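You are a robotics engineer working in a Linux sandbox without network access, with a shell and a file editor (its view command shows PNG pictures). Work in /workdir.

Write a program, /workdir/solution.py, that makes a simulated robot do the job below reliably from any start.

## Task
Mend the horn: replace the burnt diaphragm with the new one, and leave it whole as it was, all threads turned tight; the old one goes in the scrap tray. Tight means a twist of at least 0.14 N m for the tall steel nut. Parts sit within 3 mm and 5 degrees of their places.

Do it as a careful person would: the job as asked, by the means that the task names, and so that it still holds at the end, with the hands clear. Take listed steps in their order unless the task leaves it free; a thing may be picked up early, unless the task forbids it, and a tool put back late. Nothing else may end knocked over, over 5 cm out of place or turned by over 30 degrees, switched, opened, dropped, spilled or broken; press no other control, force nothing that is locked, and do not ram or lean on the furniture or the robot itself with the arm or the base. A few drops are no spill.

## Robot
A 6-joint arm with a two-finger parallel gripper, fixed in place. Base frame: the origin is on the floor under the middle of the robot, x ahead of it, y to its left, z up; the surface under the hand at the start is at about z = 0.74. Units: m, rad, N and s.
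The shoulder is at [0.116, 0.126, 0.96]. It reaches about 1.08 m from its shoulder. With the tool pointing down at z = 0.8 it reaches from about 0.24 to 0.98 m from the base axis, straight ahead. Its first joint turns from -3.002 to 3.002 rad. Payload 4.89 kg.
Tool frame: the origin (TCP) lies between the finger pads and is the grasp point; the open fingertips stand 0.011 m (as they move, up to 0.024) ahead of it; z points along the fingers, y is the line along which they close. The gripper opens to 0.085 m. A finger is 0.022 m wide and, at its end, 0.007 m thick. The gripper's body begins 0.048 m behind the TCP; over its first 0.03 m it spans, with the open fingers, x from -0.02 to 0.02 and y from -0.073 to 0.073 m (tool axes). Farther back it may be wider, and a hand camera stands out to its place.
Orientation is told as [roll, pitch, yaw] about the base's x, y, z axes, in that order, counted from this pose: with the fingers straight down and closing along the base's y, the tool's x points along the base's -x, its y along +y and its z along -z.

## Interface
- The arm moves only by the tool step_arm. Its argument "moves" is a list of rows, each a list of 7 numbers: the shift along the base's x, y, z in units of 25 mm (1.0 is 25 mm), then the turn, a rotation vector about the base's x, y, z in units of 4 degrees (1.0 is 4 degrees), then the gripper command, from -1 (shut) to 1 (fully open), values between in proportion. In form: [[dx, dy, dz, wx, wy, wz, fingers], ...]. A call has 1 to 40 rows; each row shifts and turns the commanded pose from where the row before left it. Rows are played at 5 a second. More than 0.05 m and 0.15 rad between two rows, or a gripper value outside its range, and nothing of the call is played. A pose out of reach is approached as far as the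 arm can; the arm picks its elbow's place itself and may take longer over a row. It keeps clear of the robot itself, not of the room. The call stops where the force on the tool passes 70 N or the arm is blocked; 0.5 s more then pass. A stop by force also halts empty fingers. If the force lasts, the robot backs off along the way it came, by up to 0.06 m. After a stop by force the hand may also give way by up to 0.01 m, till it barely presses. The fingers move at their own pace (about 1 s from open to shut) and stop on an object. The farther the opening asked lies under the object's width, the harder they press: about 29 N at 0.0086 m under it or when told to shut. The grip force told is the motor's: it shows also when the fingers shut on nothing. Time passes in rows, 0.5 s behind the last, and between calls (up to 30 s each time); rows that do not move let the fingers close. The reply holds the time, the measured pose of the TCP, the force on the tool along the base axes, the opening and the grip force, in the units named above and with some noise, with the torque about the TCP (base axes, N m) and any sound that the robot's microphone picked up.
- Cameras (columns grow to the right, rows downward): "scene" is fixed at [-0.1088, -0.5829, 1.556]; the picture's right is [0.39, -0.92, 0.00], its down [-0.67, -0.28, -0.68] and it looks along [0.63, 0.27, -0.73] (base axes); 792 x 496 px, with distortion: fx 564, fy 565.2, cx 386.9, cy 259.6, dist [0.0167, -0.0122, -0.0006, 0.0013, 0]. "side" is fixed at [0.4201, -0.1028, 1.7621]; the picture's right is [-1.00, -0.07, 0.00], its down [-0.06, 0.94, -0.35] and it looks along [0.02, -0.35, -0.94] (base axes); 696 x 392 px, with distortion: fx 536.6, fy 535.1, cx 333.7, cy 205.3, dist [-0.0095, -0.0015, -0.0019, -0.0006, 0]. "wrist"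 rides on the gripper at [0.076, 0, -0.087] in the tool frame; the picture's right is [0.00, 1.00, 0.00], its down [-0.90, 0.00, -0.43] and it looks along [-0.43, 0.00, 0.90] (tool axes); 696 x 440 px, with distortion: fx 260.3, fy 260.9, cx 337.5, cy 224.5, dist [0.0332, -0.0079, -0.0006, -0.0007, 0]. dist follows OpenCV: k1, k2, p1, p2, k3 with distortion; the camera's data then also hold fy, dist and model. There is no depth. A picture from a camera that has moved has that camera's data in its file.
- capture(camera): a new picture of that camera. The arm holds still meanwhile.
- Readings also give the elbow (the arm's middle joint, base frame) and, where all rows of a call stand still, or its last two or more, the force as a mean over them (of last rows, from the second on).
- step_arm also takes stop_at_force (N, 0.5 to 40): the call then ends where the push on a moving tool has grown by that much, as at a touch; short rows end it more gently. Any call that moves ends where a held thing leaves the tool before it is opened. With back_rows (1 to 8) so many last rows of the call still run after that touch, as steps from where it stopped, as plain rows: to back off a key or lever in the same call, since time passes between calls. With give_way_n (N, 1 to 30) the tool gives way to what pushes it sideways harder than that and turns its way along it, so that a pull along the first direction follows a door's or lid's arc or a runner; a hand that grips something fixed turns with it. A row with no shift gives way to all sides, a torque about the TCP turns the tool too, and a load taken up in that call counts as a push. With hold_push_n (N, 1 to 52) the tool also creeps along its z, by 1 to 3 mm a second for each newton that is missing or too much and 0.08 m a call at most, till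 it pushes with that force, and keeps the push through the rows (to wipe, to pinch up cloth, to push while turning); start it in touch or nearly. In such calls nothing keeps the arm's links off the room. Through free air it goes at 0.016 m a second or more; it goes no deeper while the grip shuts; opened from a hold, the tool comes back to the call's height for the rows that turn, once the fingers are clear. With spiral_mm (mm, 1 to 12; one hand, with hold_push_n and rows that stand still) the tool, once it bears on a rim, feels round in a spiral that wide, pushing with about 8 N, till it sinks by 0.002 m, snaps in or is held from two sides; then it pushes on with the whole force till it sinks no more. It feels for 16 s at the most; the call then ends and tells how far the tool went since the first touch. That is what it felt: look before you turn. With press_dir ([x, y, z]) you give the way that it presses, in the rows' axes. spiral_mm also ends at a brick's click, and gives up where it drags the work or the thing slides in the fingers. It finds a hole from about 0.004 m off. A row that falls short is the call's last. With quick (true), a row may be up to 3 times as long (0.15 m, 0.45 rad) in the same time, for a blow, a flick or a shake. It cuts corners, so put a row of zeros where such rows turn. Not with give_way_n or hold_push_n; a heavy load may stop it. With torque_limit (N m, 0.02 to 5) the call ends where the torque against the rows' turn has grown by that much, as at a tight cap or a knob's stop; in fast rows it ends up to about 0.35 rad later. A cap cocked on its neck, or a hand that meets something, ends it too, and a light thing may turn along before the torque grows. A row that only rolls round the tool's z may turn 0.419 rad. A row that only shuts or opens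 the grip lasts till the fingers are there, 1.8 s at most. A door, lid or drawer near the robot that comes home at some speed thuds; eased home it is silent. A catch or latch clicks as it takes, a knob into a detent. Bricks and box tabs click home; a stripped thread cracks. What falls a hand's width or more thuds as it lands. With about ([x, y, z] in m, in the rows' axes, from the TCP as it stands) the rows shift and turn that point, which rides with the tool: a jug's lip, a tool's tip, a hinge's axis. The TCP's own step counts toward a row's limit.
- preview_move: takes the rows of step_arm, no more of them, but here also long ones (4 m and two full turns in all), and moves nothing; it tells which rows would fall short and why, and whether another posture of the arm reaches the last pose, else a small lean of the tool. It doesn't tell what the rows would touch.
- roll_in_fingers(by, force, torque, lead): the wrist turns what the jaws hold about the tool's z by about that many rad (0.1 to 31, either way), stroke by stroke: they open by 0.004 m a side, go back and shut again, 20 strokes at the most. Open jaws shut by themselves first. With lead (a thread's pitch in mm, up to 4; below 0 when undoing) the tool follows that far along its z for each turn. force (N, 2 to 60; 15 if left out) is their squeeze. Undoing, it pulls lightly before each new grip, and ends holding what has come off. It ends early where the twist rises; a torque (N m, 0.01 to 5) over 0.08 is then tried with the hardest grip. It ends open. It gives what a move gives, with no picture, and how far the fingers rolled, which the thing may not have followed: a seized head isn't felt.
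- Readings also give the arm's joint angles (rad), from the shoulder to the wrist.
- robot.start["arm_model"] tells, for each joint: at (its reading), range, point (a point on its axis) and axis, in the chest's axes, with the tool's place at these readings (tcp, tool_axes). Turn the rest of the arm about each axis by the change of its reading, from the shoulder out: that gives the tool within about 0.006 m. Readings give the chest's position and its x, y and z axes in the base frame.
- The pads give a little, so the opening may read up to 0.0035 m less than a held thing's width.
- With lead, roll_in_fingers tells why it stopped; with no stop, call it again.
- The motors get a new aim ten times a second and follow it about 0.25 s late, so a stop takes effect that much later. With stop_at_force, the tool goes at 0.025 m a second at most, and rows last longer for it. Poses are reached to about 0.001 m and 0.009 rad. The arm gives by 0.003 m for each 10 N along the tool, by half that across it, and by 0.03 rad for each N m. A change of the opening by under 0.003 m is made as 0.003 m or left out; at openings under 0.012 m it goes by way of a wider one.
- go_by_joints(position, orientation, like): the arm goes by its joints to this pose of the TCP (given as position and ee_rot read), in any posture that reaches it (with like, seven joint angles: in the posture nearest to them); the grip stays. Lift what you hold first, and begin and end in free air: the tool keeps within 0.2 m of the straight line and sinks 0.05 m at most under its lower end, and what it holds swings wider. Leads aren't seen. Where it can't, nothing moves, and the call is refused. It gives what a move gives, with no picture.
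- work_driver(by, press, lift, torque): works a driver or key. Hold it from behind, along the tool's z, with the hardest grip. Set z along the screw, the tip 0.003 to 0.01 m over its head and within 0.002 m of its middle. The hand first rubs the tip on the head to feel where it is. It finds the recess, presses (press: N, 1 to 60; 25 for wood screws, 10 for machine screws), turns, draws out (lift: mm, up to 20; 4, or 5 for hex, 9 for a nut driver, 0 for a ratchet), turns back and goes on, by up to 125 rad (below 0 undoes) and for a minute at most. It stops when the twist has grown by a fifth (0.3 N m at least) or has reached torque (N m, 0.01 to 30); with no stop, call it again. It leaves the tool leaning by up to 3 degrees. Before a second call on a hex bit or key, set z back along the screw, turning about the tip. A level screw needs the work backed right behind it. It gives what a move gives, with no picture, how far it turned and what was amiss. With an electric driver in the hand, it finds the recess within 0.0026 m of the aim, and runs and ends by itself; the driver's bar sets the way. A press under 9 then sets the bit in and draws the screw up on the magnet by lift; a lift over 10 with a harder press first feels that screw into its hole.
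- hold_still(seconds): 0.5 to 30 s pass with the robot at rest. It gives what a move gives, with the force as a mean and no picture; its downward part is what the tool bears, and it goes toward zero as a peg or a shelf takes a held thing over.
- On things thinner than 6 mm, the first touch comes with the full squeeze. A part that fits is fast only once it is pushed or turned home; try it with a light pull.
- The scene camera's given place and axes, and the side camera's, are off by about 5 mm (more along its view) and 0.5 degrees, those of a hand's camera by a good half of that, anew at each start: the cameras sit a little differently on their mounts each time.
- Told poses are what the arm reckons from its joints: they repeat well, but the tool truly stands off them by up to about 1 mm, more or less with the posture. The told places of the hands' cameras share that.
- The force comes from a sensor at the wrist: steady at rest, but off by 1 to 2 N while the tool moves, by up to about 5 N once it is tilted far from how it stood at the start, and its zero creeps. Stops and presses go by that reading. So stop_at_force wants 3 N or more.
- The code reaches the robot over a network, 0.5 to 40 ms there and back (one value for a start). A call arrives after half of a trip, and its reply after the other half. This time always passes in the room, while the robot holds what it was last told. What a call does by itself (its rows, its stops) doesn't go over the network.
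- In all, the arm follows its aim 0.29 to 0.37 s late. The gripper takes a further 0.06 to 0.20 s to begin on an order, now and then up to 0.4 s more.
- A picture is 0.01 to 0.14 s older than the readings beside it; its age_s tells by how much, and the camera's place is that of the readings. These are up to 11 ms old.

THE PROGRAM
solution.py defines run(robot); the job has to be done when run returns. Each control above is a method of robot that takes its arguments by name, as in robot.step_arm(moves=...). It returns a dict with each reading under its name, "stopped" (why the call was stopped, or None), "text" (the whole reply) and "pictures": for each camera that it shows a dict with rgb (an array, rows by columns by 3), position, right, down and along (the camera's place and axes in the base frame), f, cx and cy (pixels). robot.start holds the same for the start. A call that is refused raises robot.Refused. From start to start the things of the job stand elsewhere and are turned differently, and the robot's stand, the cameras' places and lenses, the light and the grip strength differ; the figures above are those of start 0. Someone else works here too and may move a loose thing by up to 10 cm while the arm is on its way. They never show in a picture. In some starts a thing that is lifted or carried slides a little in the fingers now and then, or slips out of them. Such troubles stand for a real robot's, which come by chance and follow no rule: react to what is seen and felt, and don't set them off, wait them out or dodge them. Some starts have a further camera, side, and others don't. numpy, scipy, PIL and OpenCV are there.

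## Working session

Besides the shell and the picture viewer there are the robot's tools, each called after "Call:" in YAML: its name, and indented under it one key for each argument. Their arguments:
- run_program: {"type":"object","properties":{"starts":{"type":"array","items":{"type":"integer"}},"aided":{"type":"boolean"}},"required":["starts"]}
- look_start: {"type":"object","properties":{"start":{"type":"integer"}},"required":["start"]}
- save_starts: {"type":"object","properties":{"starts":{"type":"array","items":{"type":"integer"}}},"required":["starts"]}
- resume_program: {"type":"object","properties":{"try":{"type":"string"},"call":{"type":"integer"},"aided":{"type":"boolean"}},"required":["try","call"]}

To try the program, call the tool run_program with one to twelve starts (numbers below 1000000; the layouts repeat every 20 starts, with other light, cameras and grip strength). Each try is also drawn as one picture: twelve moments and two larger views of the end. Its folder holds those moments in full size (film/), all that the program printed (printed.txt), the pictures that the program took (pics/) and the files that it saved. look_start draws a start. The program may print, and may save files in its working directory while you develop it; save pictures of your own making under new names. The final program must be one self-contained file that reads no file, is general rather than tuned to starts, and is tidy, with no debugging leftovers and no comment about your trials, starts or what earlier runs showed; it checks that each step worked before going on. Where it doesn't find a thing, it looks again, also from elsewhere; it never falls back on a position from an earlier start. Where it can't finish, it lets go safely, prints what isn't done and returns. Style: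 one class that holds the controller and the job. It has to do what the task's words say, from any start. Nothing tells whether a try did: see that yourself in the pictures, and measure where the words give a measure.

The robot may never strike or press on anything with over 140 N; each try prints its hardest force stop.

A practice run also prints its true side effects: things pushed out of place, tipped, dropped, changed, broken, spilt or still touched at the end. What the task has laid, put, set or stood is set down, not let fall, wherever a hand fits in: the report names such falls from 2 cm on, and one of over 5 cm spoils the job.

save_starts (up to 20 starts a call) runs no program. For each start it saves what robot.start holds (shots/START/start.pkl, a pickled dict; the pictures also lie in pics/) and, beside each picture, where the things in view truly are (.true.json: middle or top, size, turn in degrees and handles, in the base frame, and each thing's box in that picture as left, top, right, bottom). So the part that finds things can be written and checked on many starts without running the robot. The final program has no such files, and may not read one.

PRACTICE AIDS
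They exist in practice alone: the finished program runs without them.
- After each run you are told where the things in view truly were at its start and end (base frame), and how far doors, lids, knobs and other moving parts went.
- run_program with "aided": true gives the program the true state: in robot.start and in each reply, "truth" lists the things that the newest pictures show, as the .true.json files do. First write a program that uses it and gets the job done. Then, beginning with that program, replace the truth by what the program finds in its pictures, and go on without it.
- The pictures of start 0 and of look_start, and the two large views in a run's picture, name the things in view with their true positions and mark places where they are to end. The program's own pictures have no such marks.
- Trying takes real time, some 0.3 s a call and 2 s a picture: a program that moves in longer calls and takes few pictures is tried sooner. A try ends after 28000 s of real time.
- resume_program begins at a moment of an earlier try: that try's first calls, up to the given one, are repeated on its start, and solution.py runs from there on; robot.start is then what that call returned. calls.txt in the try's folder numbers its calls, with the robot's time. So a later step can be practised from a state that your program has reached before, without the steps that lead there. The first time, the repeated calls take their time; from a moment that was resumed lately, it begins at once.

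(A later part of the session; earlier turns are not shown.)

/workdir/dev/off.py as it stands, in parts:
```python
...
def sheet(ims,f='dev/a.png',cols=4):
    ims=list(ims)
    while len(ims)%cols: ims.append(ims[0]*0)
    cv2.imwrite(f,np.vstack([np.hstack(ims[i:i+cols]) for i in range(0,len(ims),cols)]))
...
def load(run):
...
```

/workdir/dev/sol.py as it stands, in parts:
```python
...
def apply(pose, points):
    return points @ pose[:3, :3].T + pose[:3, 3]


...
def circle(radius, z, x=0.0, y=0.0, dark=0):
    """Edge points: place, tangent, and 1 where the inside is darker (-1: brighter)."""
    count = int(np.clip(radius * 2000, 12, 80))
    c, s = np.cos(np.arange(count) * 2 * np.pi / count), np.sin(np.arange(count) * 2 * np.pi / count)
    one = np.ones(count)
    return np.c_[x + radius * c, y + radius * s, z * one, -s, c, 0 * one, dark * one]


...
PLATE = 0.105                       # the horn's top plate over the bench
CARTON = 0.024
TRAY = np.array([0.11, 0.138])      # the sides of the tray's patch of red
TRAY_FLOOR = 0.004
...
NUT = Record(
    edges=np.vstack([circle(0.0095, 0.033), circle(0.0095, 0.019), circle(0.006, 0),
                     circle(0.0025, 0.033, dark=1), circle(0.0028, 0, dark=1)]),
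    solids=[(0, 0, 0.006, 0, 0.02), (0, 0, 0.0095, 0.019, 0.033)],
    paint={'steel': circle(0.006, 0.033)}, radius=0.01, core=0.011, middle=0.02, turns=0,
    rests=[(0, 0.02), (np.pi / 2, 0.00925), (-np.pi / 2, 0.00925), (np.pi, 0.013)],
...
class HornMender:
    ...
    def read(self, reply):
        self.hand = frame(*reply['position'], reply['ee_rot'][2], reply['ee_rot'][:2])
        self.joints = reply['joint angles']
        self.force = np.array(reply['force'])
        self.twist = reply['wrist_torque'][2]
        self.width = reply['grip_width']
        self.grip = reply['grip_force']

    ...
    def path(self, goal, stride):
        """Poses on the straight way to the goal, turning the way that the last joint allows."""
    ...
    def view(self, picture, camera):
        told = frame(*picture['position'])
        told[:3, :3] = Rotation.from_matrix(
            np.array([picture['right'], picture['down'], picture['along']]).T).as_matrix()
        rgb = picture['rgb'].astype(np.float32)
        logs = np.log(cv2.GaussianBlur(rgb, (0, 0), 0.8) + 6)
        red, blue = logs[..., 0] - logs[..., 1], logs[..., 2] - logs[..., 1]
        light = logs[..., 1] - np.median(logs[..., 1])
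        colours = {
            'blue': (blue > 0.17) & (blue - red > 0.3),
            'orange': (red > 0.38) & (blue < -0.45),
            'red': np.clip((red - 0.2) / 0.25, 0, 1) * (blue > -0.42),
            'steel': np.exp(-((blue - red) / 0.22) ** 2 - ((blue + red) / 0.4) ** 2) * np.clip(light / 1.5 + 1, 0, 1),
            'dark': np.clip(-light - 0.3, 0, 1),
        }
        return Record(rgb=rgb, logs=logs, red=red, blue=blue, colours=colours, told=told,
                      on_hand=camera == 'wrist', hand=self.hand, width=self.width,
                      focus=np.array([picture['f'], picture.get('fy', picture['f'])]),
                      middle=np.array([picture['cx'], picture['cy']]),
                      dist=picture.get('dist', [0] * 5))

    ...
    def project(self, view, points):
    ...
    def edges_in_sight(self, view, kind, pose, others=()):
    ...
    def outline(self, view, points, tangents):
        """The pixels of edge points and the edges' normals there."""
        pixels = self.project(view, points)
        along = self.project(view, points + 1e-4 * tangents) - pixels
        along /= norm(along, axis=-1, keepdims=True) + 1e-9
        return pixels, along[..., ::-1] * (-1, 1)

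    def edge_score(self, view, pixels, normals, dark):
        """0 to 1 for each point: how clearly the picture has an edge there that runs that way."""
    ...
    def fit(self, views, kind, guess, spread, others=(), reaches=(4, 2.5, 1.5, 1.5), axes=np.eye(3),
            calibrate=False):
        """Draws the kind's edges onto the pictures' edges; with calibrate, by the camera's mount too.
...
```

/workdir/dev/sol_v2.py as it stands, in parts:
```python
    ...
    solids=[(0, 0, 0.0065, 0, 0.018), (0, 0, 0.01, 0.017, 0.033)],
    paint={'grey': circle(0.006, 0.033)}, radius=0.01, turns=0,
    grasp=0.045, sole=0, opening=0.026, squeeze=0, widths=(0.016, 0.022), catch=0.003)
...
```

```bash
cd /workdir && sed -n 840,1242p dev/sol.py
```

```text
                height = max(spot[2] + 0.06, (self.bench + 0.175) * (apart(found.pose, self.horn) < 0.17))
                for close in self.sightings(part, spot, height, 0.012)[:1]:
                    part.pose, part.lost = self.at_rest(part.kind, close.pose), False
                    return
        raise RuntimeError(f'{part.name} is nowhere to be seen')

    # ---------------------------------------------------------------- handling parts

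    def overlap(self, hand, part, opening):
        """How deep the hand at that pose, with a margin around it, reaches into the bench and the other things."""
        gap, tip = opening / 2, -fingertip(opening)
        balls = [(-0.076, 0, 0.087, 0.042), (0, 0, 0.1, 0.05), (0, 0, 0.16, 0.055), (*WRIST, 0.1)]
        for side in (-1, 1):
            balls += [(x, side * (gap + y), tip, 0.001) for x in (-0.011, 0.011) for y in (0, 0.007)]
            balls += [(0, side * (gap + y), tip + z, radius)
                      for y, z, radius in ((0.003, 0.008, 0.006), (0.004, 0.019, 0.013), (0.01, 0.04, 0.02), (0.015, 0.075, 0.03))]
        points, radii = apply(hand, np.array(balls)[:, :3]), np.array(balls)[:, 3]
        local = apply(inv(self.horn), points)
        gaps = [local[:, 2] + PLATE - np.interp(abs(local[:, :2]).max(1), *FLARE)]
        for kind, pose in self.others(part):
            x, y, z = apply(inv(pose), points).T
            for cx, cy, radius, foot, top in kind.solids:
                out, up = np.hypot(x - cx, y - cy) - radius, np.maximum(foot - z, z - top)
                gaps.append(np.hypot(np.maximum(out, 0), np.maximum(up, 0)) + np.minimum(np.maximum(out, up), 0))
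        return np.maximum(radii - np.min(gaps, 0), 0).sum()

    def strain(self, hand, part):
        """What speaks against the hand at that pose: its wrist, a lean toward the back of the bench, things in its way."""
        roll, wrist = abs(self.roll(hand)), norm(apply(hand, WRIST)[:2] - self.axis)
        outward = hand[:2, 2] @ hand[:2, 3] / norm(hand[:2, 3])
        return (0.3 * roll + 9 * (roll > ROLL) + 9 * (not 0.27 < wrist < 0.88) + 4 * max(outward, 0)
                + 500 * self.overlap(hand, part, part.kind.opening)
                + 200 * self.overlap(hand @ frame(z=0.03), part, max(part.kind.opening, 0.06))
                + sum(4 * (apart(hand, other) < 0.03) * max(1 - angle_between(hand, other) / 0.6, 0) for other in self.foiled))

    @staticmethod
    def resting(kind, in_hand):
        """The most upright way to set down a part that is held so: its pose over the origin with the hand's yaw 0.

        The hand can pitch farther with its camera up than with it down.
        """
        slant = np.arctan2(in_hand[0, 2], in_hand[2, 2])
        pitch, height = min(kind.rests, key=lambda rest: abs(rest[0]) + 9 * (not -0.7 < wrap(rest[0] - slant) < 1.1))
        return frame(z=height, lean=(0, pitch)) @ frame(z=-kind.middle, yaw=heading(frame(lean=(0, -slant)) @ in_hand))

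    def square_grasps(self, part, pose):
        """The hand's poses along the part's axis."""
        if part.kind is DIAPHRAGM:
            yaws = [0, np.pi]
            pose = pose @ frame(z=0.008, lean=(np.pi, 0)) if tilt(pose) > np.pi / 2 else pose
        elif part.kind is RING and pose[2, 3] > self.horn[2, 3] - 0.01:
            yaws = heading(self.horn) - heading(pose) + np.array([0, np.pi])
        else:
            yaws = np.arange(0, 2 * np.pi, np.pi / (1.5 if part.kind is COVER else 12))
        return [pose @ frame(z=part.kind.grasp, yaw=yaw) for yaw in yaws if tilt(pose) < 1.1]

    @staticmethod
    def slanted_grasps(pose):
        """The hand's poses with its fingertips on a nut's head, at any slant to its axis."""
        hands, head = [], apply(pose, np.array([0, 0, 0.024]))
        for lean, count in ((0, 1), (0.3, 8), (0.6, 16), (0.95, 16)):
            for bearing in np.arctan2(pose[1, 2], pose[0, 2]) + np.arange(count) * 2 * np.pi / count:
                back = frame(yaw=bearing, lean=(0, lean))[:3, 2]
                across = np.cross(pose[:3, 2], back)
                for side in (-1, 1) * int(norm(across) > 0.25):
                    hand, y = frame(*head), side * across / norm(across)
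                    hand[:3, :3] = np.c_[np.cross(y, back), y, back]
                    hands.append(hand @ frame(x=0.003 * np.sign(hand[2, 0].round(2)), z=0.02))
        return hands

    def best_grasp(self, part, pose):
        """The hand's pose for the part at that pose, and its cost. Those from which it can be stood up are preferred."""
        def cost(hand):
            in_hand = inv(hand) @ pose
            seated = self.horn @ inv(in_hand)
            return (self.strain(hand, part) + 1.5 * tilt(self.resting(part.kind, in_hand)) + 2 * (tilt(in_hand) > 0.1)
                    + tilt(hand) / 2 + (part is self.spare) * abs(self.roll(seated)))
        hands = self.square_grasps(part, pose)
        if part.kind is NUT and not part.fitted:
            hands += self.slanted_grasps(pose)
        if not hands:
            raise RuntimeError(f'{part.name} lies so that the fingers cannot take it')
        return min((Record(hand=hand, cost=cost(hand)) for hand in hands), key=lambda grasp: grasp.cost)

    def approach(self, part):
        """Brings the open fingers around the part, going by a last close look."""
        for _ in range(4):
            if part.lost:
                self.search(part)
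            grasp = inv(part.pose) @ self.best_grasp(part, part.pose).hand
            self.foiled.append(part.pose @ grasp)
            self.opening = max(part.kind.opening, 0.06)
            self.travel(part.pose @ grasp @ frame(z=0.03))
            self.foiled.pop()
            self.fingers(self.opening)
            found = self.measure([self.look()], part, part.pose, reaches=(8, 5, 2.5, 1.5, 1.5))
            if self.good(found):
                before, part.pose = part.pose, found.pose
                if apart(before, part.pose) < 0.004 and angle_between(before, part.pose) < 0.2:
                    break
            elif part.fitted:
                self.refind_horn()
            else:
                part.lost = True
        else:
            raise RuntimeError(f'{part.name} could not be made out from close by')
        goal = part.pose @ grasp
        self.opening = part.kind.opening
        self.move(goal @ frame(z=0.028))
        if self.feel(goal, 4, 0.004) and norm((self.hand - goal)[:3, 3]) > 0.002:
            self.back_off(part, f'the fingers met something on their way to {part.name}')

    def back_off(self, part, reason):
        self.foiled.append(self.aim)
        self.held = None
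        self.fingers(part.kind.opening)
        self.move(self.aim @ frame(z=0.03), 0.01)
        raise RuntimeError(reason)

    def close_on(self, part):
        self.fingers(part.kind.squeeze)
        if not self.gripping(part):
            part.lost = not part.fitted
            self.back_off(part, f'the fingers did not close on {part.name}')

    def take_up(self, part):
        """Lifts the part that the fingers have closed on, unless it turns out to be fast."""
        self.in_hand = inv(self.hand) @ part.pose
        self.in_hand[1, 3] = 0
        self.held, part.fitted, aim = part, False, self.aim
        if self.feel(aim @ frame(z=0.008), 10, 0.001):
            part.fitted = norm((aim @ self.in_hand - self.horn @ part.seat)[:3, 3]) < 0.008
            part.lost = not part.fitted
            self.move(aim)
            self.back_off(part, f'{part.name} does not come away')
        self.move(aim @ frame(z=0.02), 0.005)
        self.inspect()

    def pick(self, part):
        if self.held is not part:
            self.approach(part)
            self.close_on(part)
            self.take_up(part)

    def pick_square(self, part):
        """Picks the part up as it needs to be held for fitting. Where that fails, it is stood up and taken anew."""
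        for _ in range(5):
            self.pick(part)
            if not self.askew:
                return
            self.park()
        raise RuntimeError(f'{part.name} cannot be stood up')

    def inspect(self):
        """Measures how the held part lies in the fingers.

        One camera hardly tells depth, so the part keeps its height in the hand unless it is seen to have slid.
        """
        part, view = self.held, self.look()
        kind = part.kind
        if kind is RING:
            squash = np.r_[1, min(self.width / 0.056, 1), 1]
            kind = Record(edges=kind.edges * np.r_[squash, squash, 1], solids=[(0, 0, 0.028 * squash[1], 0, 0.01)],
                          paint={name: points[:, :3] * squash for name, points in kind.paint.items()})
            self.in_hand = self.in_hand @ frame(yaw=-heading(self.in_hand))
        guess, axes = self.hand @ self.in_hand, self.hand[:3, :3]
        free = np.array([1, 1, 1, 1, 1, part.kind.turns > 0])
        found = self.fit([view], kind, guess, STEADY * free, axes=axes)
        if found.shape < 0.6 or apart(found.pose, guess) > 0.0015:
            guess = self.best_of(view, kind, [
                nudged(guess, np.array([x, 0, z, 0, pitch, 0]), axes) for x in np.linspace(-0.006, 0.006, 9)
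                for z in np.linspace(-0.01, 0.01, 15) for pitch in np.linspace(-0.24, 0.24, 9)]).pose
            slid = self.fit([view], kind, guess, SLID * free, axes=axes)
            found = slid if slid.shape > found.shape + 0.03 else found
        if self.good(found):
            part.pose = found.pose
            self.in_hand = inv(self.hand) @ found.pose
        off_axis = max(norm(apply(self.in_hand, np.array([0, 0, z]))[:2]) for z in (0, 0.03))
        self.askew = not self.good(found) or tilt(self.in_hand) > 0.3 or (part.kind is NUT and off_axis > 0.002)

    def hand_for(self, pose):
        """The hand's pose that brings the held part to that pose."""
        return pose @ inv(self.in_hand)

    def let_go(self):
        part, self.held = self.held, None
        self.fingers(part.kind.opening)
        self.rise(0.03)

    def set_down(self, point):
        """Sets the held part down on the level top at the point, as upright as may be, and sees that it stays."""
        part = self.held
        rest = self.resting(part.kind, self.in_hand)

        def cost(pose):
            return self.strain(self.hand_for(pose), part) + (self.best_grasp(part, pose).cost if tilt(pose) > 0.1 else 0)
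        pose = min((frame(*point, self.easy_yaw(frame(*point)) + k * np.pi / 6) @ rest for k in range(12)), key=cost)
        self.travel(frame(z=0.018) @ self.hand_for(pose))
        self.inspect()
        self.move(frame(z=0.012) @ self.hand_for(pose), 0.003)
        if not self.lower(0.022):
            raise RuntimeError(f'{part.name} met nothing to stand on')
        pose[:2, 3] = part.pose[:2, 3]
        self.let_go()
        self.fingers(max(part.kind.opening, 0.06))
        found = self.measure([self.look()], part, pose)
        part.pose, part.lost = (found.pose, False) if self.good(found) else (pose, True)
        if part.lost:
            raise RuntimeError(f'{part.name} does not stand where it was set down')

    def park(self):
        """Sets the held part down on a spot of the bench that is seen to be bare."""
        part = self.held
        for _ in range(6):
            spot = self.free_spot(part)
            self.travel(self.over(spot, self.bench + CRUISE, 0.04))
            view, points = self.look(), self.floor_plan.points
            near = np.flatnonzero(norm(points - spot, axis=1) < 0.12)
            near = near[self.in_sight(view, points[near], self.others())]
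            self.floor_plan.free[near] = self.bare(view, points[near][:, None])[:, 0]
            under = norm(points - spot, axis=1) < part.kind.radius + 0.02
            if self.floor_plan.free[under].mean() > 0.97:
                return self.set_down(spot)
        raise RuntimeError(f'there is no room on the bench for {part.name}')

    def bring_to_seat(self, part):
        """Carries the held part over its seat, measuring the horn and the part on the way."""
        yaw = heading(self.in_hand)
        if part.kind.turns:
            yaw = 2 * np.pi / part.kind.turns * round(yaw * part.kind.turns / 2 / np.pi)
        seat = part.seat @ frame(yaw=yaw)
        self.travel(self.over(self.horn[:3, 3], self.bench + CRUISE, 0.04, heading(self.hand_for(self.horn @ seat))))
        self.check_horn()
        self.travel(frame(z=part.kind.catch + 0.02) @ self.hand_for(self.horn @ seat))
        self.inspect()
        if self.askew:
            raise RuntimeError(f'{part.name} has slid in the fingers')
        return self.horn @ seat

    def feel_in(self, part, seat):
        """Lowers the held part onto its pins or studs, trying around, till it is home."""
        around = [(0, 0)] + [(radius * np.cos(a), radius * np.sin(a)) for radius, count in ((0.0008, 6), (0.0016, 10))
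                             for a in np.arange(count) * 2 * np.pi / count]
        for x, y in around:
            self.settle(self.hand_for(frame(x, y, part.kind.catch + 0.003) @ seat), part.kind.grasp)
            self.lower(part.kind.catch + 0.007)
            if part is self.cover and COVER.play < part.pose[2, 3] - seat[2, 3] < part.kind.catch - 0.002:
                self.play([self.aim] * 3, hold_push_n=12, spiral_mm=2)
            if part.pose[2, 3] - seat[2, 3] < part.kind.play:
                return
            self.rise(seat[2, 3] + part.kind.catch + 0.005 - part.pose[2, 3])
            self.inspect()
        raise RuntimeError(f'{part.name} does not go into its place')

    # ---------------------------------------------------------------- threads

    def on_thread(self):
        """Tells by a light pull whether the gripped nut is on its thread. If not, it stays lifted."""
        aim, height = self.aim, self.hand[2, 3]
        self.rise(0.003, 0.0015)
        if self.hand[2, 3] - height > 0.002:
            return False
        self.move(aim)
        return True

    def regrip(self, roll):
        """Lets go of a nut on its thread, turns the last joint to that angle and grips again."""
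        self.fingers(NUT.opening)
        self.spin(self.joints[-1] - roll + 1e-3)
        self.fingers(0)

    def unscrew(self, nut):
        self.approach(nut)
        self.close_on(nut)
        for stroke in range(12):
            self.regrip(ROLL)
            stopped, _ = self.spin(2 * ROLL, climb=PITCH * ROLL / np.pi)
            if stopped:
                raise RuntimeError(stopped)
            height = self.hand[2, 3]
            if stroke > 1 and not self.on_thread():
                nut.pose = self.hand @ frame(z=(self.horn @ nut.seat)[2, 3] + THREAD - height)
                return self.take_up(nut)
        raise RuntimeError(f'{nut.name} does not come off')

    def start_thread(self, nut):
        """Sets the held nut on its stud and gives it a first turn."""
        start = frame(z=THREAD) @ self.bring_to_seat(nut)
        start = start @ frame(yaw=self.roll(self.hand_for(start)) + ROLL)
        self.feel_in(nut, start)
        self.move(frame(z=-0.0007) @ self.aim)
        self.spin(self.joints[-1] - ROLL, 0.3, -PITCH * ROLL / np.pi)
        if not self.on_thread():
            self.rise(0.015)
            raise RuntimeError(f'{nut.name} has not caught its thread')
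        self.held, nut.fitted = None, True
        nut.pose = self.horn @ nut.seat
        self.fingers(NUT.opening)
        self.move(frame(*nut.pose[:2, 3], nut.pose[2, 3] + THREAD + NUT.grasp, heading(self.aim)))

    def draw_tight(self, nut):
        """Turns the nut between the open fingers down its thread till it is tight."""
        lowest = (self.horn @ nut.seat)[2, 3] + NUT.grasp
        for _ in range(12):
            self.regrip(-ROLL)
            drop = np.clip(self.aim[2, 3] - lowest, 0, PITCH * ROLL / np.pi)
            stopped, _ = self.spin(self.joints[-1] - ROLL, 0.3, -drop, torque_limit=0.08)
            if stopped and self.takes_twist():
                return
        raise RuntimeError(f'{nut.name} does not draw tight')

    def takes_twist(self):
        """Turns the nut on in small steps. Tells whether it bore the full twist.

        A weak grip rides over the nut's corners before that; then it must have borne nearly as much twice.
        """
        self.fingers(NUT.opening)
        self.spin(self.joints[-1] + 1.0)
        unloaded = [self.twist for _ in range(3) if not self.play([self.aim])]
        self.fingers(0)
        twists = []
        while len(twists) < 20 and max(twists, default=0) < TIGHT:
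            self.spin(-0.06, 0.03)
            twists.append(self.twist - np.mean(unloaded))
        self.fingers(NUT.opening)
        return max(twists) >= TIGHT or sorted(twists)[-2] >= 0.8 * TIGHT

    # ---------------------------------------------------------------- the job

    def take_off(self, part):
        if part.fitted and part.kind is NUT:
            self.unscrew(part)
        else:
            self.pick(part)
        self.park()

    def scrap(self):
        self.pick(self.burnt)
        self.find_tray()
        self.set_down(self.tray)

    def put_on(self, part):
        self.pick_square(part)
        seat = self.bring_to_seat(part)
        self.feel_in(part, seat)
        self.let_go()
        self.fingers(0.085)
        found = self.measure([self.look()], part, seat)
        if not self.good(found) or apart(found.pose, seat) > 0.002:
            part.lost = True
            raise RuntimeError(f'{part.name} is not seen in its place')
        part.pose, part.fitted = self.horn @ part.seat, True

    def screw_on(self, nut):
        if nut.fitted:
            self.approach(nut)
        else:
            self.pick_square(nut)
            self.start_thread(nut)
        self.draw_tight(nut)
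        self.rise(0.03)

    def check_tight(self, nut):
        self.approach(nut)
        if not self.takes_twist():
            self.draw_tight(nut)
        self.rise(0.03)

    def attempt(self, step):
        """Runs a step till it works. Returns None, or what stood in its way last."""
        for _ in range(10):
            try:
                step()
                return None
            except (RuntimeError, self.robot.Refused) as trouble:
                reason = str(trouble)
                print('Trying again:', reason)
        return reason

    def run(self):
        steps = [('finding the horn', self.survey), ('finding the new diaphragm', partial(self.search, self.spare)),
                 ('finding the scrap tray', self.find_tray)]
        steps += [(f'taking off {part.name}', partial(self.take_off, part))
                  for part in (*self.nuts, self.cover, self.ring)]
        steps += [('scrapping the burnt diaphragm', self.scrap)]
        steps += [(f'putting on {part.name}', partial(self.put_on, part))
                  for part in (self.spare, self.ring, self.cover)]
        steps += [(f'screwing on {nut.name}', partial(self.screw_on, nut)) for nut in self.nuts]
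        steps += [(f'checking {nut.name}', partial(self.check_tight, nut)) for nut in self.nuts]
        for number, (_, step) in enumerate(steps):
            reason = self.attempt(step)
            if reason:
                print(f'Stopped: {reason}. Not done:', ', '.join(name for name, _ in steps[number:]))
                if self.held:
                    self.attempt(self.park)
                break
        else:
            print('The horn is mended.')
        self.attempt(lambda: self.rise(max(self.bench + HIGH - self.aim[2, 3], 0), 0.025))


def run(robot):
    HornMender(robot).run()
```

```bash
cd /workdir && cat dev/dbg.py dev/off.py dev/t10.py dev/mkres.py dev/lg.sh dev/mk.sh; ls runs | tail -40
```

```text
# ------------------------------------------------------------------ DEV ONLY
import pickle, inspect as _insp, traceback
np.set_printoptions(linewidth=200, suppress=True, precision=2)
_LOG = open('log.txt', 'w')
def log(*a): print(*a, file=_LOG); _LOG.flush()
def _stack(n=2, m=7): return '<'.join(f.function for f in _insp.stack()[n:m] if f.function not in ('attempt', 'run', '<module>', 'wrapper'))
_NAMES = {id(NUT): 'steel nut', id(COVER): 'cover', id(RING): 'damping', id(DIAPHRAGM): 'diaphragm'}
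_VIEWS = {}; _SIGHTS = []
class Proxy:
    def __init__(s, r): s.r = r; s.start = r.start; s.Refused = r.Refused; s.n = 0; s.t = 0; s.truth = r.start.get('truth', [])
    def step_arm(s, **k):
        o = s.r.step_arm(**k); s.n += 1; s.t = o['time_s']
        extra = [l for l in o['text'].split('\n') if l.split(':')[0] not in ('time_s','position','ee_rot','force','wrist_torque','grip_width','grip_force','elbow','chest position','chest axes','joint angles','mean force',"joints allow a turn about the tool's z of")]
        log(s.n, s.t, _stack(3, 7), len(k['moves']), 'p', o['position'], 'r', o['ee_rot'], 'q', o['joint angles'][-1], 'F', o['force'], 'Tz', o['wrist_torque'][2], 'w', o['grip_width'], o['grip_force'], *(['!!', extra] if extra else []))
        return o
    def capture(s, camera):
        o = s.r.capture(camera=camera); s.n += 1; s.truth = o.get('truth', [])
        log(s.n, s.t, 'CAPTURE', _stack(3, 7), '; '.join('%s %s y%s t%s' % (t['name'].split()[0] + t['name'].split()[-1][:3], t['centre'], t.get('yaw'), t.get('tilt')) for t in s.truth if 'centre' in t and 'leaflet' not in t['name'])[:600])
        return o
class Dev(HornMender):
    def view(s, picture, camera):
        v = super().view(picture, camera); v.n = s.robot.n; v.truth = s.robot.truth
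        if camera == 'wrist': _VIEWS[v.n] = dict(picture={k: x for k, x in picture.items() if k != 'rgb'}, png=cv2.imencode('.png', picture['rgb'])[1], hand=v.hand, width=v.width, truth=v.truth)
        return v
    def fit(s, views, kind, guess, spread, others=(), **k):
        m0 = s.mount
        f = super().fit(views, kind, guess, spread, others, **k)
        name = _NAMES.get(id(kind)) or ('damping' if len(kind.edges) == len(RING.edges) else 'horn body')
        up = {'steel nut': .0165, 'cover': .019, 'damping': .005, 'diaphragm': .006, 'horn body': -.046}[name]
        c = apply(f.pose, np.array([0, 0, up])); T = [t for t in views[-1].truth if name in t['name'] and 'centre' in t]
        err = ''
        if T:
            t = min(T, key=lambda t: norm(c - t['centre'])); err = 'ERR %s yaw %.1f tilt %s' % ((c - t['centre']) * 1000, np.degrees(wrap(heading(f.pose) - np.radians(t['yaw'] + 90))), t['tilt'])
        d = inv(guess) @ f.pose
        if 'measure_anyhow' not in _stack(2, 6): log('   FIT', name, _stack(2, 5), 'GOOD' if s.good(f) else 'BAD', 'shape %.2f col %.2f seen %.2f' % (f.shape, f.colour, f.seen), 'd', d[:3, 3] * 1000, np.degrees(Rotation.from_matrix(d[:3, :3]).as_rotvec()), 'tilt %.1f' % np.degrees(tilt(f.pose)), err)
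        s.fits.append(dict(n=[v.n for v in views], views=[(v.hand, v.width) for v in views], truth=views[-1].truth, name=name, kind=kind, guess=guess, spread=spread, others=list(others), k=k, mount=m0, mount1=s.mount, found=f, stack=_stack(2, 6)))
        return f
    def measure_anyhow(s, views, part, spot):
        f = super().measure_anyhow(views, part, spot); name = _NAMES[id(part.kind)]; c = s.middle(part.kind, f.pose)
        T = [t for t in views[-1].truth if name in t['name'] and 'centre' in t]; t = min(T, key=lambda t: norm(c - t['centre'])) if T else None
        log('   ANY', part.name, 'spot', (spot * 1000).round(), 'GOOD' if s.good(f) else 'BAD', 'shape %.2f col %.2f seen %.2f' % (f.shape, f.colour, f.seen), 'at', c * 1000, 'tilt %.0f' % np.degrees(tilt(f.pose)), 'true', t and (t['centre'], t['tilt']))
        return f
    def sightings(s, part, point, height, reach):
        n = s.robot.n; state = pickle.dumps((s.mount, s.bench, s.horn, [(p.pose, p.fitted, p.lost) for p in s.parts]))
        r = super().sightings(part, point, height, reach)
        _SIGHTS.append(dict(n=[k for k in _VIEWS if k > n], part=[p is part for p in s.parts].index(True), point=point, height=height, reach=reach, state=state))
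        return r
    def inspect(s):
        before = s.in_hand.copy(); part = s.held
        try: super().inspect()
        finally:
            name = _NAMES[id(part.kind)]; up = {'steel nut': .0165, 'cover': .019, 'damping': .005, 'diaphragm': .006}[name]
            T = [t for t in s.robot.truth if name in t['name'] and 'centre' in t]
            if T:
                t = min(T, key=lambda t: norm(s.hand[:3, 3] - t['centre'])); c = apply(inv(s.hand), np.array(t['centre']))
                log('   INHAND', name, 'true', c * 1000, 'yaw %.0f tilt %s' % (np.degrees(wrap(np.radians(t['yaw'] + 90) - heading(s.hand))), t['tilt']), 'before', apply(before, np.array([0, 0, up])) * 1000, 'after', apply(s.in_hand, np.array([0, 0, up])) * 1000, 'yaw %.1f tilt %.1f' % (np.degrees(heading(s.in_hand)), np.degrees(tilt(s.in_hand))), 'ASKEW' if s.askew else '')
    def attempt(s, step):
        log('=====', getattr(step, 'func', step).__name__, [a.name for a in getattr(step, 'args', [])])
        def logged():
            try: step()
            except Exception as e:
                log('TROUBLE', repr(e)); raise
        r = super().attempt(logged)
        s.states.append((s.robot.n, {k: v for k, v in pickle.loads(pickle.dumps({k: v for k, v in vars(s).items() if k not in ('robot', 'fits', 'states')})).items()}))
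        return r
def run(robot):
    d = Dev(Proxy(robot)); d.fits = []; d.states = []
    try: d.run()
    except Exception: traceback.print_exc(); log(traceback.format_exc())
    save(d)
def save(d):
    pickle.dump((d.fits, d.states, _VIEWS), open('fits.pkl', 'wb')); pickle.dump(_SIGHTS, open('sights.pkl', 'wb'))
import sys,pickle,json,glob,time,re; sys.path.insert(0,'dev')
from sol import *
import sol
np.set_printoptions(linewidth=200,suppress=True,precision=2)
class Fake:
    Refused=KeyError
    def __init__(s,n): s.start=pickle.load(open(f'shots/{n%20}/start.pkl','rb'))
def mender(n):
    m=HornMender(Fake(n)); v=m.view(m.robot.start['pictures']['wrist'],'wrist'); m.cam=inv(m.hand)@v.told; return m
def vload(m,f,w=.085):
    o=pickle.load(open(f,'rb')); v=m.view(o['pictures']['wrist'],'wrist'); v.hand=v.told@inv(m.cam); v.width=w; v.truth=o.get('truth'); return v
def overlay(m,v,kind,pose,others=(),size=480):
    e=m.edges_in_sight(v,kind,pose,others); al=m.project(v,apply(pose,kind.edges[:,:3])); uv=m.project(v,apply(pose,e[:,:3]))
    c=(al.min(0)+al.max(0))/2; h=(al.max(0)-al.min(0)).max()/2*1.25+6; k=size/2/h
    M=np.array([[k,0,size/2-k*c[0]],[0,k,size/2-k*c[1]]]); im=cv2.warpAffine((v.rgb[...,::-1]/255)**.65*255,M,(size,size),flags=cv2.INTER_CUBIC).clip(0,255).astype(np.uint8)
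    for a in uv: cv2.circle(im,tuple(int(z*16) for z in M@np.r_[a,1]),20,(0,255,0),-1,16,4)
    return im
def sheet(ims,f='dev/a.png',cols=4):
    ims=list(ims)
    while len(ims)%cols: ims.append(ims[0]*0)
    cv2.imwrite(f,np.vstack([np.hstack(ims[i:i+cols]) for i in range(0,len(ims),cols)]))
class _U(pickle.Unpickler):
    def find_class(s,mod,name):
        return getattr(sol,name) if name in ('HornMender',) else super().find_class(mod,name)
def load(run):
    fits,states,views=_U(open(f'runs/{run}/fits.pkl','rb')).load()
    m=HornMender(Fake(int(run.split('start')[1])))
    def view(n):
        d=views[n]; p=dict(d['picture'],rgb=cv2.imdecode(d['png'],1)); v=m.view(p,'wrist'); v.hand=d['hand']; v.width=d['width']; v.truth=d['truth']; v.n=n; return v
    def state(n):
        st=[s for k,s in states if k<=n][-1]
        for k in ('mount','bench','horn','wood','floor_plan','tray'): setattr(m,k,st[k])
        for a,b in zip(m.parts,st['parts']): a.pose,a.fitted,a.lost=b.pose,b.fitted,b.lost
    return m,fits,view,state,views
# replay stored single-part fits with the present models
import sys; sys.path.insert(0,'dev')
from off import *
from collections import defaultdict
K={'steel nut':(NUT,.0165),'cover':(COVER,.019),'diaphragm':(DIAPHRAGM,.006),'damping':(RING,.005)}
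R=defaultdict(list)
for run in sys.argv[1:]:
    m,fits,view,state,views=load(run)
    for f in fits:
        if f['name']=='horn body' or 'search' in f['stack'] or len(f['n'])!=1 or not m.good(f['found']) or not f['truth']: continue
        if f['name']=='damping' and 'inspect' in f['stack']: continue
        kind,up=K[f['name']]; v=view(f['n'][0]); m.mount=f['mount']
        g=m.fit([v],kind,f['guess'],f['spread'],f['others'],**f['k'])
        T=[t for t in f['truth'] if f['name'] in t['name'] and 'centre' in t]
        c=apply(g.pose,np.array([0,0,up])); c0=apply(f['found'].pose,np.array([0,0,up])); t=min(T,key=lambda t:norm(c-t['centre']))
        if t['tilt']>10: continue
        A=v.hand[:3,:3]
        R[f['name'],f['stack'].split('<')[1 if 'measure' in f['stack'] else 0],'SLID' if f['spread'][2] else '', 'horn' if c[2]>.84 else 'bench'].append([f['found'].shape,g.shape,g.colour,g.seen,*((c0-t['centre'])@A*1000),*((c-t['centre'])@A*1000)])
for k,r in sorted(R.items()):
    r=np.array(r); print(k,len(r),'shape old %.2f/%.2f new %.2f/%.2f col %.2f/%.2f seen %.2f'%(r[:,0].mean(),r[:,0].min(),r[:,1].mean(),r[:,1].min(),r[:,2].mean(),r[:,2].min(),r[:,3].min()),'old',r[:,4:7].mean(0),r[:,4:7].std(0),'new',r[:,7:].mean(0),r[:,7:].std(0))
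# mkres.py RUN CALL extra.py : solution.py that goes on from the state saved at the end of a step
import sys,base64,zlib; sys.path.insert(0,'dev')
from off import *
from off import _U
run,call=sys.argv[1],int(sys.argv[2])
fits,states,views=_U(open(f'runs/{run}/fits.pkl','rb')).load()
print([k for k,_ in states]); st=[s for k,s in states if k<=call][-1]
d={k:st[k] for k in ('aim','opening','axis','sidestep','wood','mount','bench','horn','tray')}
d['floor']=(st['floor_plan'].points[0],np.packbits(st['floor_plan'].free),len(st['floor_plan'].free))
d['parts']=[(p.pose,p.fitted,p.lost) for p in st['parts']]
blob=base64.b64encode(zlib.compress(pickle.dumps(d))).decode()
src=open('dev/sol.py').read()+open('dev/dbg.py').read()+f'''
import base64, zlib
def restore(robot):
    st = pickle.loads(zlib.decompress(base64.b64decode({blob!r})))
    robot.start.setdefault('arm_model', dict(point=[[0, 0, 0]], tcp=[0, 0, 0], axis=[0, [0, 0, 0]])); robot.start.setdefault('pictures', {{}})
    d = Dev(Proxy(robot)); d.robot.n = {call}; d.fits = []; d.states = []
    for k in ('aim','opening','axis','sidestep','wood','mount','bench','horn','tray'): setattr(d, k, st[k])
    p0, bits, n = st['floor']; d.floor_plan = Record(points=d.grid(p0 + (0.45, 0.45, 0), 0.45, 0.005).reshape(-1, 3), free=np.unpackbits(bits)[:n].astype(bool))
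    for p, (pose, fitted, lost) in zip(d.parts, st['parts']): p.pose, p.fitted, p.lost = pose, fitted, lost
    return d
def run(robot):
    d = restore(robot)
    try: experiment(d)
    except Exception: traceback.print_exc(); log(traceback.format_exc())
    save(d)
'''+open(sys.argv[3]).read()
open('solution.py','w').write(src)
#!/bin/sh
# lg.sh run from to [keep]: compact log between two call numbers
python - "$@" <<'PY'
import sys,re
run,a,b=sys.argv[1],int(sys.argv[2]),int(sys.argv[3]); keep=sys.argv[4].split(',') if len(sys.argv)>4 else []
n=0
for l in open(f'/workdir/runs/{run}/log.txt'):
    l=l.rstrip(); m=re.match(r'(\d+) ',l)
    if m: n=int(m[1])
    if not a<=n<=b: continue
    if 'CAPTURE' in l:
        head=l.split(' ')[:4]; ts=l.split(' ',4)[4].split('; ') if len(l.split(' '))>4 else []
        l=' '.join(head)+' '+'; '.join(t for t in ts if any(k in t for k in keep))
    l=re.sub(r'<(logged|take_off|<genexpr>)','',l); l=re.sub(r"; the commanded pose[^'\"]*(row's line[^\"]*)?",'',l); l=l.replace('the force on the tool changed by as much as was asked','touch').replace(', ',' ')
    print(l[:240])
PY
#!/bin/sh
cd /workdir; cat dev/sol.py dev/dbg.py > solution.py
009_start9
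010_start0
010_start1
010_start10
010_start12
010_start15
010_start19
010_start2
010_start9
011_start9
012_start9
013_start0
013_start1
013_start2
013_start9
014_start0
015_start0
015_start1
015_start2
015_start9
016_start9
017_start0
017_start2
017_start3
017_start4
017_start5
017_start9
018_start10
018_start11
018_start12
018_start13
018_start14
018_start15
018_start16
018_start17
018_start4
018_start6
018_start7
018_start8
019_start13
```

```bash
cd /workdir && python - <<'E'
s=open('dev/sol.py').read()
s=s.replace("paint={'steel': circle(0.006, 0.033)}","paint={'grey': circle(0.006, 0.033)}")
s=s.replace("""            'steel': np.exp(""","""            'grey': (abs(red) < 0.18) & (abs(blue) < 0.24),
            'steel': np.exp(""")
s=s.replace("CARTON = 0.024\n","")
open('dev/sol.py','w').write(s)
E
grep -n "CARTON" dev/sol.py; grep -n "'grey'\|'steel'" dev/sol_v2.py; time python dev/t10.py 018_start4 018_start6 018_start7 018_start8 018_start10 018_start11 018_start12 018_start13 018_start14 018_start15 018_start16 018_start17; nproc
```

```text
94:    paint={'grey': circle(0.006, 0.033)}, radius=0.01, turns=0,
293:            'grey': (abs(red) < 0.16) & (abs(blue) < 0.2),
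('cover', 'approach', '', 'bench') 24 shape old 0.75/0.72 new 0.75/0.72 col 0.99/0.92 seen 0.92 old [0.41 0.   0.4 ] [0.54 0.51 0.37] new [0.41 0.   0.4 ] [0.54 0.51 0.37]
('cover', 'approach', '', 'horn') 24 shape old 0.70/0.66 new 0.70/0.66 col 0.97/0.86 seen 0.92 old [0.16 0.18 0.4 ] [0.62 0.5  0.37] new [0.16 0.18 0.4 ] [0.62 0.5  0.37]
('cover', 'inspect', '', 'bench') 24 shape old 0.75/0.68 new 0.75/0.68 col 0.93/0.90 seen 0.69 old [ 0.62 -0.06  0.36] [0.59 0.42 0.4 ] new [ 0.62 -0.06  0.36] [0.59 0.42 0.4 ]
('cover', 'inspect', '', 'horn') 43 shape old 0.69/0.57 new 0.69/0.57 col 0.89/0.70 seen 0.69 old [0.2  0.21 0.08] [0.78 0.48 1.06] new [0.2  0.21 0.08] [0.78 0.48 1.06]
('cover', 'inspect', 'SLID', 'horn') 2 shape old 0.64/0.61 new 0.64/0.61 col 0.91/0.90 seen 0.71 old [-1.96  0.35 -2.  ] [2.57 0.04 1.  ] new [-1.96  0.35 -2.  ] [2.57 0.04 1.  ]
('cover', 'put_on', '', 'horn') 24 shape old 0.70/0.64 new 0.70/0.64 col 0.96/0.83 seen 0.94 old [ 0.33 -0.11  0.4 ] [0.49 0.53 0.37] new [ 0.33 -0.11  0.4 ] [0.49 0.53 0.37]
('cover', 'set_down', '', 'bench') 24 shape old 0.75/0.72 new 0.75/0.72 col 1.00/0.98 seen 0.92 old [ 0.5 -0.   0.4] [0.54 0.44 0.37] new [ 0.5 -0.   0.4] [0.54 0.44 0.37]
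('damping', 'approach', '', 'bench') 12 shape old 0.84/0.79 new 0.84/0.79 col 1.00/1.00 seen 0.62 old [ 0.18 -0.14  0.44] [0.47 0.36 0.34] new [ 0.18 -0.14  0.44] [0.47 0.36 0.34]
('damping', 'approach', '', 'horn') 12 shape old 0.83/0.80 new 0.83/0.80 col 1.00/1.00 seen 0.62 old [0.25 0.08 0.4 ] [0.48 0.6  0.37] new [0.25 0.08 0.4 ] [0.48 0.6  0.37]
('damping', 'put_on', '', 'horn') 11 shape old 0.82/0.79 new 0.82/0.79 col 1.00/1.00 seen 0.62 old [0.33 0.17 0.44] [0.5  0.44 0.35] new [0.33 0.17 0.44] [0.5  0.44 0.35]
('damping', 'set_down', '', 'bench') 11 shape old 0.84/0.80 new 0.84/0.80 col 1.00/1.00 seen 0.62 old [ 0.11 -0.16  0.45] [0.45 0.4  0.36] new [ 0.11 -0.16  0.45] [0.45 0.4  0.36]
('diaphragm', 'approach', '', 'bench') 24 shape old 0.81/0.77 new 0.81/0.77 col 1.00/1.00 seen 0.61 old [-0.15 -0.18  1.1 ] [0.38 0.56 0.4 ] new [-0.15 -0.18  1.1 ] [0.38 0.56 0.4 ]
('diaphragm', 'approach', '', 'horn') 24 shape old 0.72/0.67 new 0.72/0.67 col 1.00/1.00 seen 0.61 old [ 0.51 -0.05  0.4 ] [0.42 0.61 0.37] new [ 0.51 -0.05  0.4 ] [0.42 0.61 0.37]
('diaphragm', 'inspect', '', 'bench') 23 shape old 0.71/0.58 new 0.71/0.58 col 1.00/1.00 seen 0.59 old [0.17 0.   0.48] [0.61 0.56 0.83] new [0.17 0.   0.48] [0.61 0.56 0.83]
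('diaphragm', 'inspect', '', 'horn') 28 shape old 0.70/0.58 new 0.70/0.58 col 1.00/1.00 seen 0.59 old [ 0.26 -0.01  0.69] [0.56 0.54 0.71] new [ 0.26 -0.01  0.69] [0.56 0.54 0.71]
('diaphragm', 'inspect', 'SLID', 'bench') 3 shape old 0.73/0.72 new 0.73/0.72 col 1.00/1.00 seen 0.60 old [-0.13  0.34  0.9 ] [0.63 0.46 0.22] new [-0.13  0.34  0.9 ] [0.63 0.46 0.22]
('diaphragm', 'inspect', 'SLID', 'horn') 2 shape old 0.71/0.69 new 0.71/0.69 col 1.00/1.00 seen 0.60 old [0.26 0.26 1.06] [0.23 0.43 0.5 ] new [0.26 0.26 1.06] [0.23 0.43 0.5 ]
('diaphragm', 'put_on', '', 'horn') 24 shape old 0.70/0.66 new 0.70/0.66 col 1.00/1.00 seen 0.61 old [ 0.42 -0.06  0.4 ] [0.54 0.43 0.38] new [ 0.42 -0.06  0.4 ] [0.54 0.43 0.38]
('diaphragm', 'set_down', '', 'bench') 24 shape old 0.80/0.78 new 0.80/0.78 col 1.00/1.00 seen 0.61 old [0.51 0.07 0.4 ] [0.69 0.49 0.37] new [0.51 0.07 0.4 ] [0.69 0.49 0.37]
('steel nut', 'approach', '', 'bench') 32 shape old 0.71/0.60 new 0.67/0.58 col 1.00/1.00 seen 0.77 old [0.6  0.13 0.9 ] [0.6  0.62 0.41] new [0.41 0.06 0.9 ] [0.61 0.61 0.41]
('steel nut', 'approach', '', 'horn') 67 shape old 0.80/0.71 new 0.77/0.63 col 1.00/1.00 seen 0.51 old [0.55 0.   1.  ] [0.6  0.64 0.42] new [ 0.35 -0.07  1.  ] [0.57 0.63 0.42]
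('steel nut', 'inspect', '', 'bench') 68 shape old 0.76/0.63 new 0.62/0.54 col 1.00/1.00 seen 0.62 old [ 0.42 -0.04  0.58] [0.54 0.46 0.63] new [ 0.28 -0.1   0.58] [0.52 0.43 0.63]
('steel nut', 'inspect', '', 'horn') 73 shape old 0.73/0.59 new 0.65/0.51 col 1.00/1.00 seen 0.61 old [ 0.02 -0.13  0.7 ] [0.99 0.62 0.9 ] new [-0.14 -0.1   0.7 ] [0.97 0.57 0.9 ]
('steel nut', 'inspect', 'SLID', 'bench') 2 shape old 0.79/0.76 new 0.63/0.62 col 1.00/1.00 seen 0.73 old [ 1.96 -0.21 -0.8 ] [0.23 0.19 0.25] new [ 1.32 -0.22 -0.4 ] [0.28 0.2  0.28]
('steel nut', 'inspect', 'SLID', 'horn') 3 shape old 0.69/0.61 new 0.59/0.50 col 1.00/1.00 seen 0.70 old [ 0.18 -0.55  0.92] [1.91 0.54 1.68] new [ 0.23 -0.5   0.58] [1.72 0.57 1.37]
('steel nut', 'set_down', '', 'bench') 36 shape old 0.70/0.60 new 0.68/0.61 col 1.00/1.00 seen 0.72 old [0.52 0.13 0.9 ] [0.54 0.59 0.37] new [0.34 0.09 0.9 ] [0.55 0.61 0.37]
2
real	0m15.269s
user	0m14.930s
sys	0m0.203s
```

```bash
cd /workdir && cat > dev/t11.py <<'E'
import sys; sys.path.insert(0,'dev')
from off import *
ims=[]
for run in sys.argv[1:]:
    m,fits,view,state,views=load(run)
    k=0
    for f in fits:
        if f['name']!='steel nut' or 'inspect' not in f['stack']: continue
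        k+=1
        if k not in (1,8): continue
        v=view(f['n'][0]); m.mount=f['mount']
        g=m.fit([v],NUT,f['guess'],f['spread'],f['others'],**f['k'])
        e=m.edges_in_sight(v,NUT,g.pose); px,nr=m.outline(v,apply(g.pose,e[:,:3]),e[:,3:6]@g.pose[:3,:3].T); sc=m.edge_score(v,px,nr,e[:,6])
        al=m.project(v,apply(g.pose,NUT.edges[:,:3])); size=400
        c=(al.min(0)+al.max(0))/2; h=(al.max(0)-al.min(0)).max()/2*1.25+6; kk=size/2/h
        M=np.array([[kk,0,size/2-kk*c[0]],[0,kk,size/2-kk*c[1]]]); im=cv2.warpAffine((v.rgb[...,::-1]/255)**.65*255,M,(size,size),flags=cv2.INTER_CUBIC).clip(0,255).astype(np.uint8)
        for a,s_ in zip(px,sc): cv2.circle(im,tuple(int(z*16) for z in M@np.r_[a,1]),30,(0,255,0) if s_>.5 else (0,0,255),-1,16,4)
        cv2.putText(im,'%s %.2f'%(run,g.shape),(5,20),0,.6,(255,255,255),1); ims.append(im)
sheet(ims)
E
python dev/t11.py 018_start7 018_start10 018_start12 018_start16
```

```text
(no output)
```

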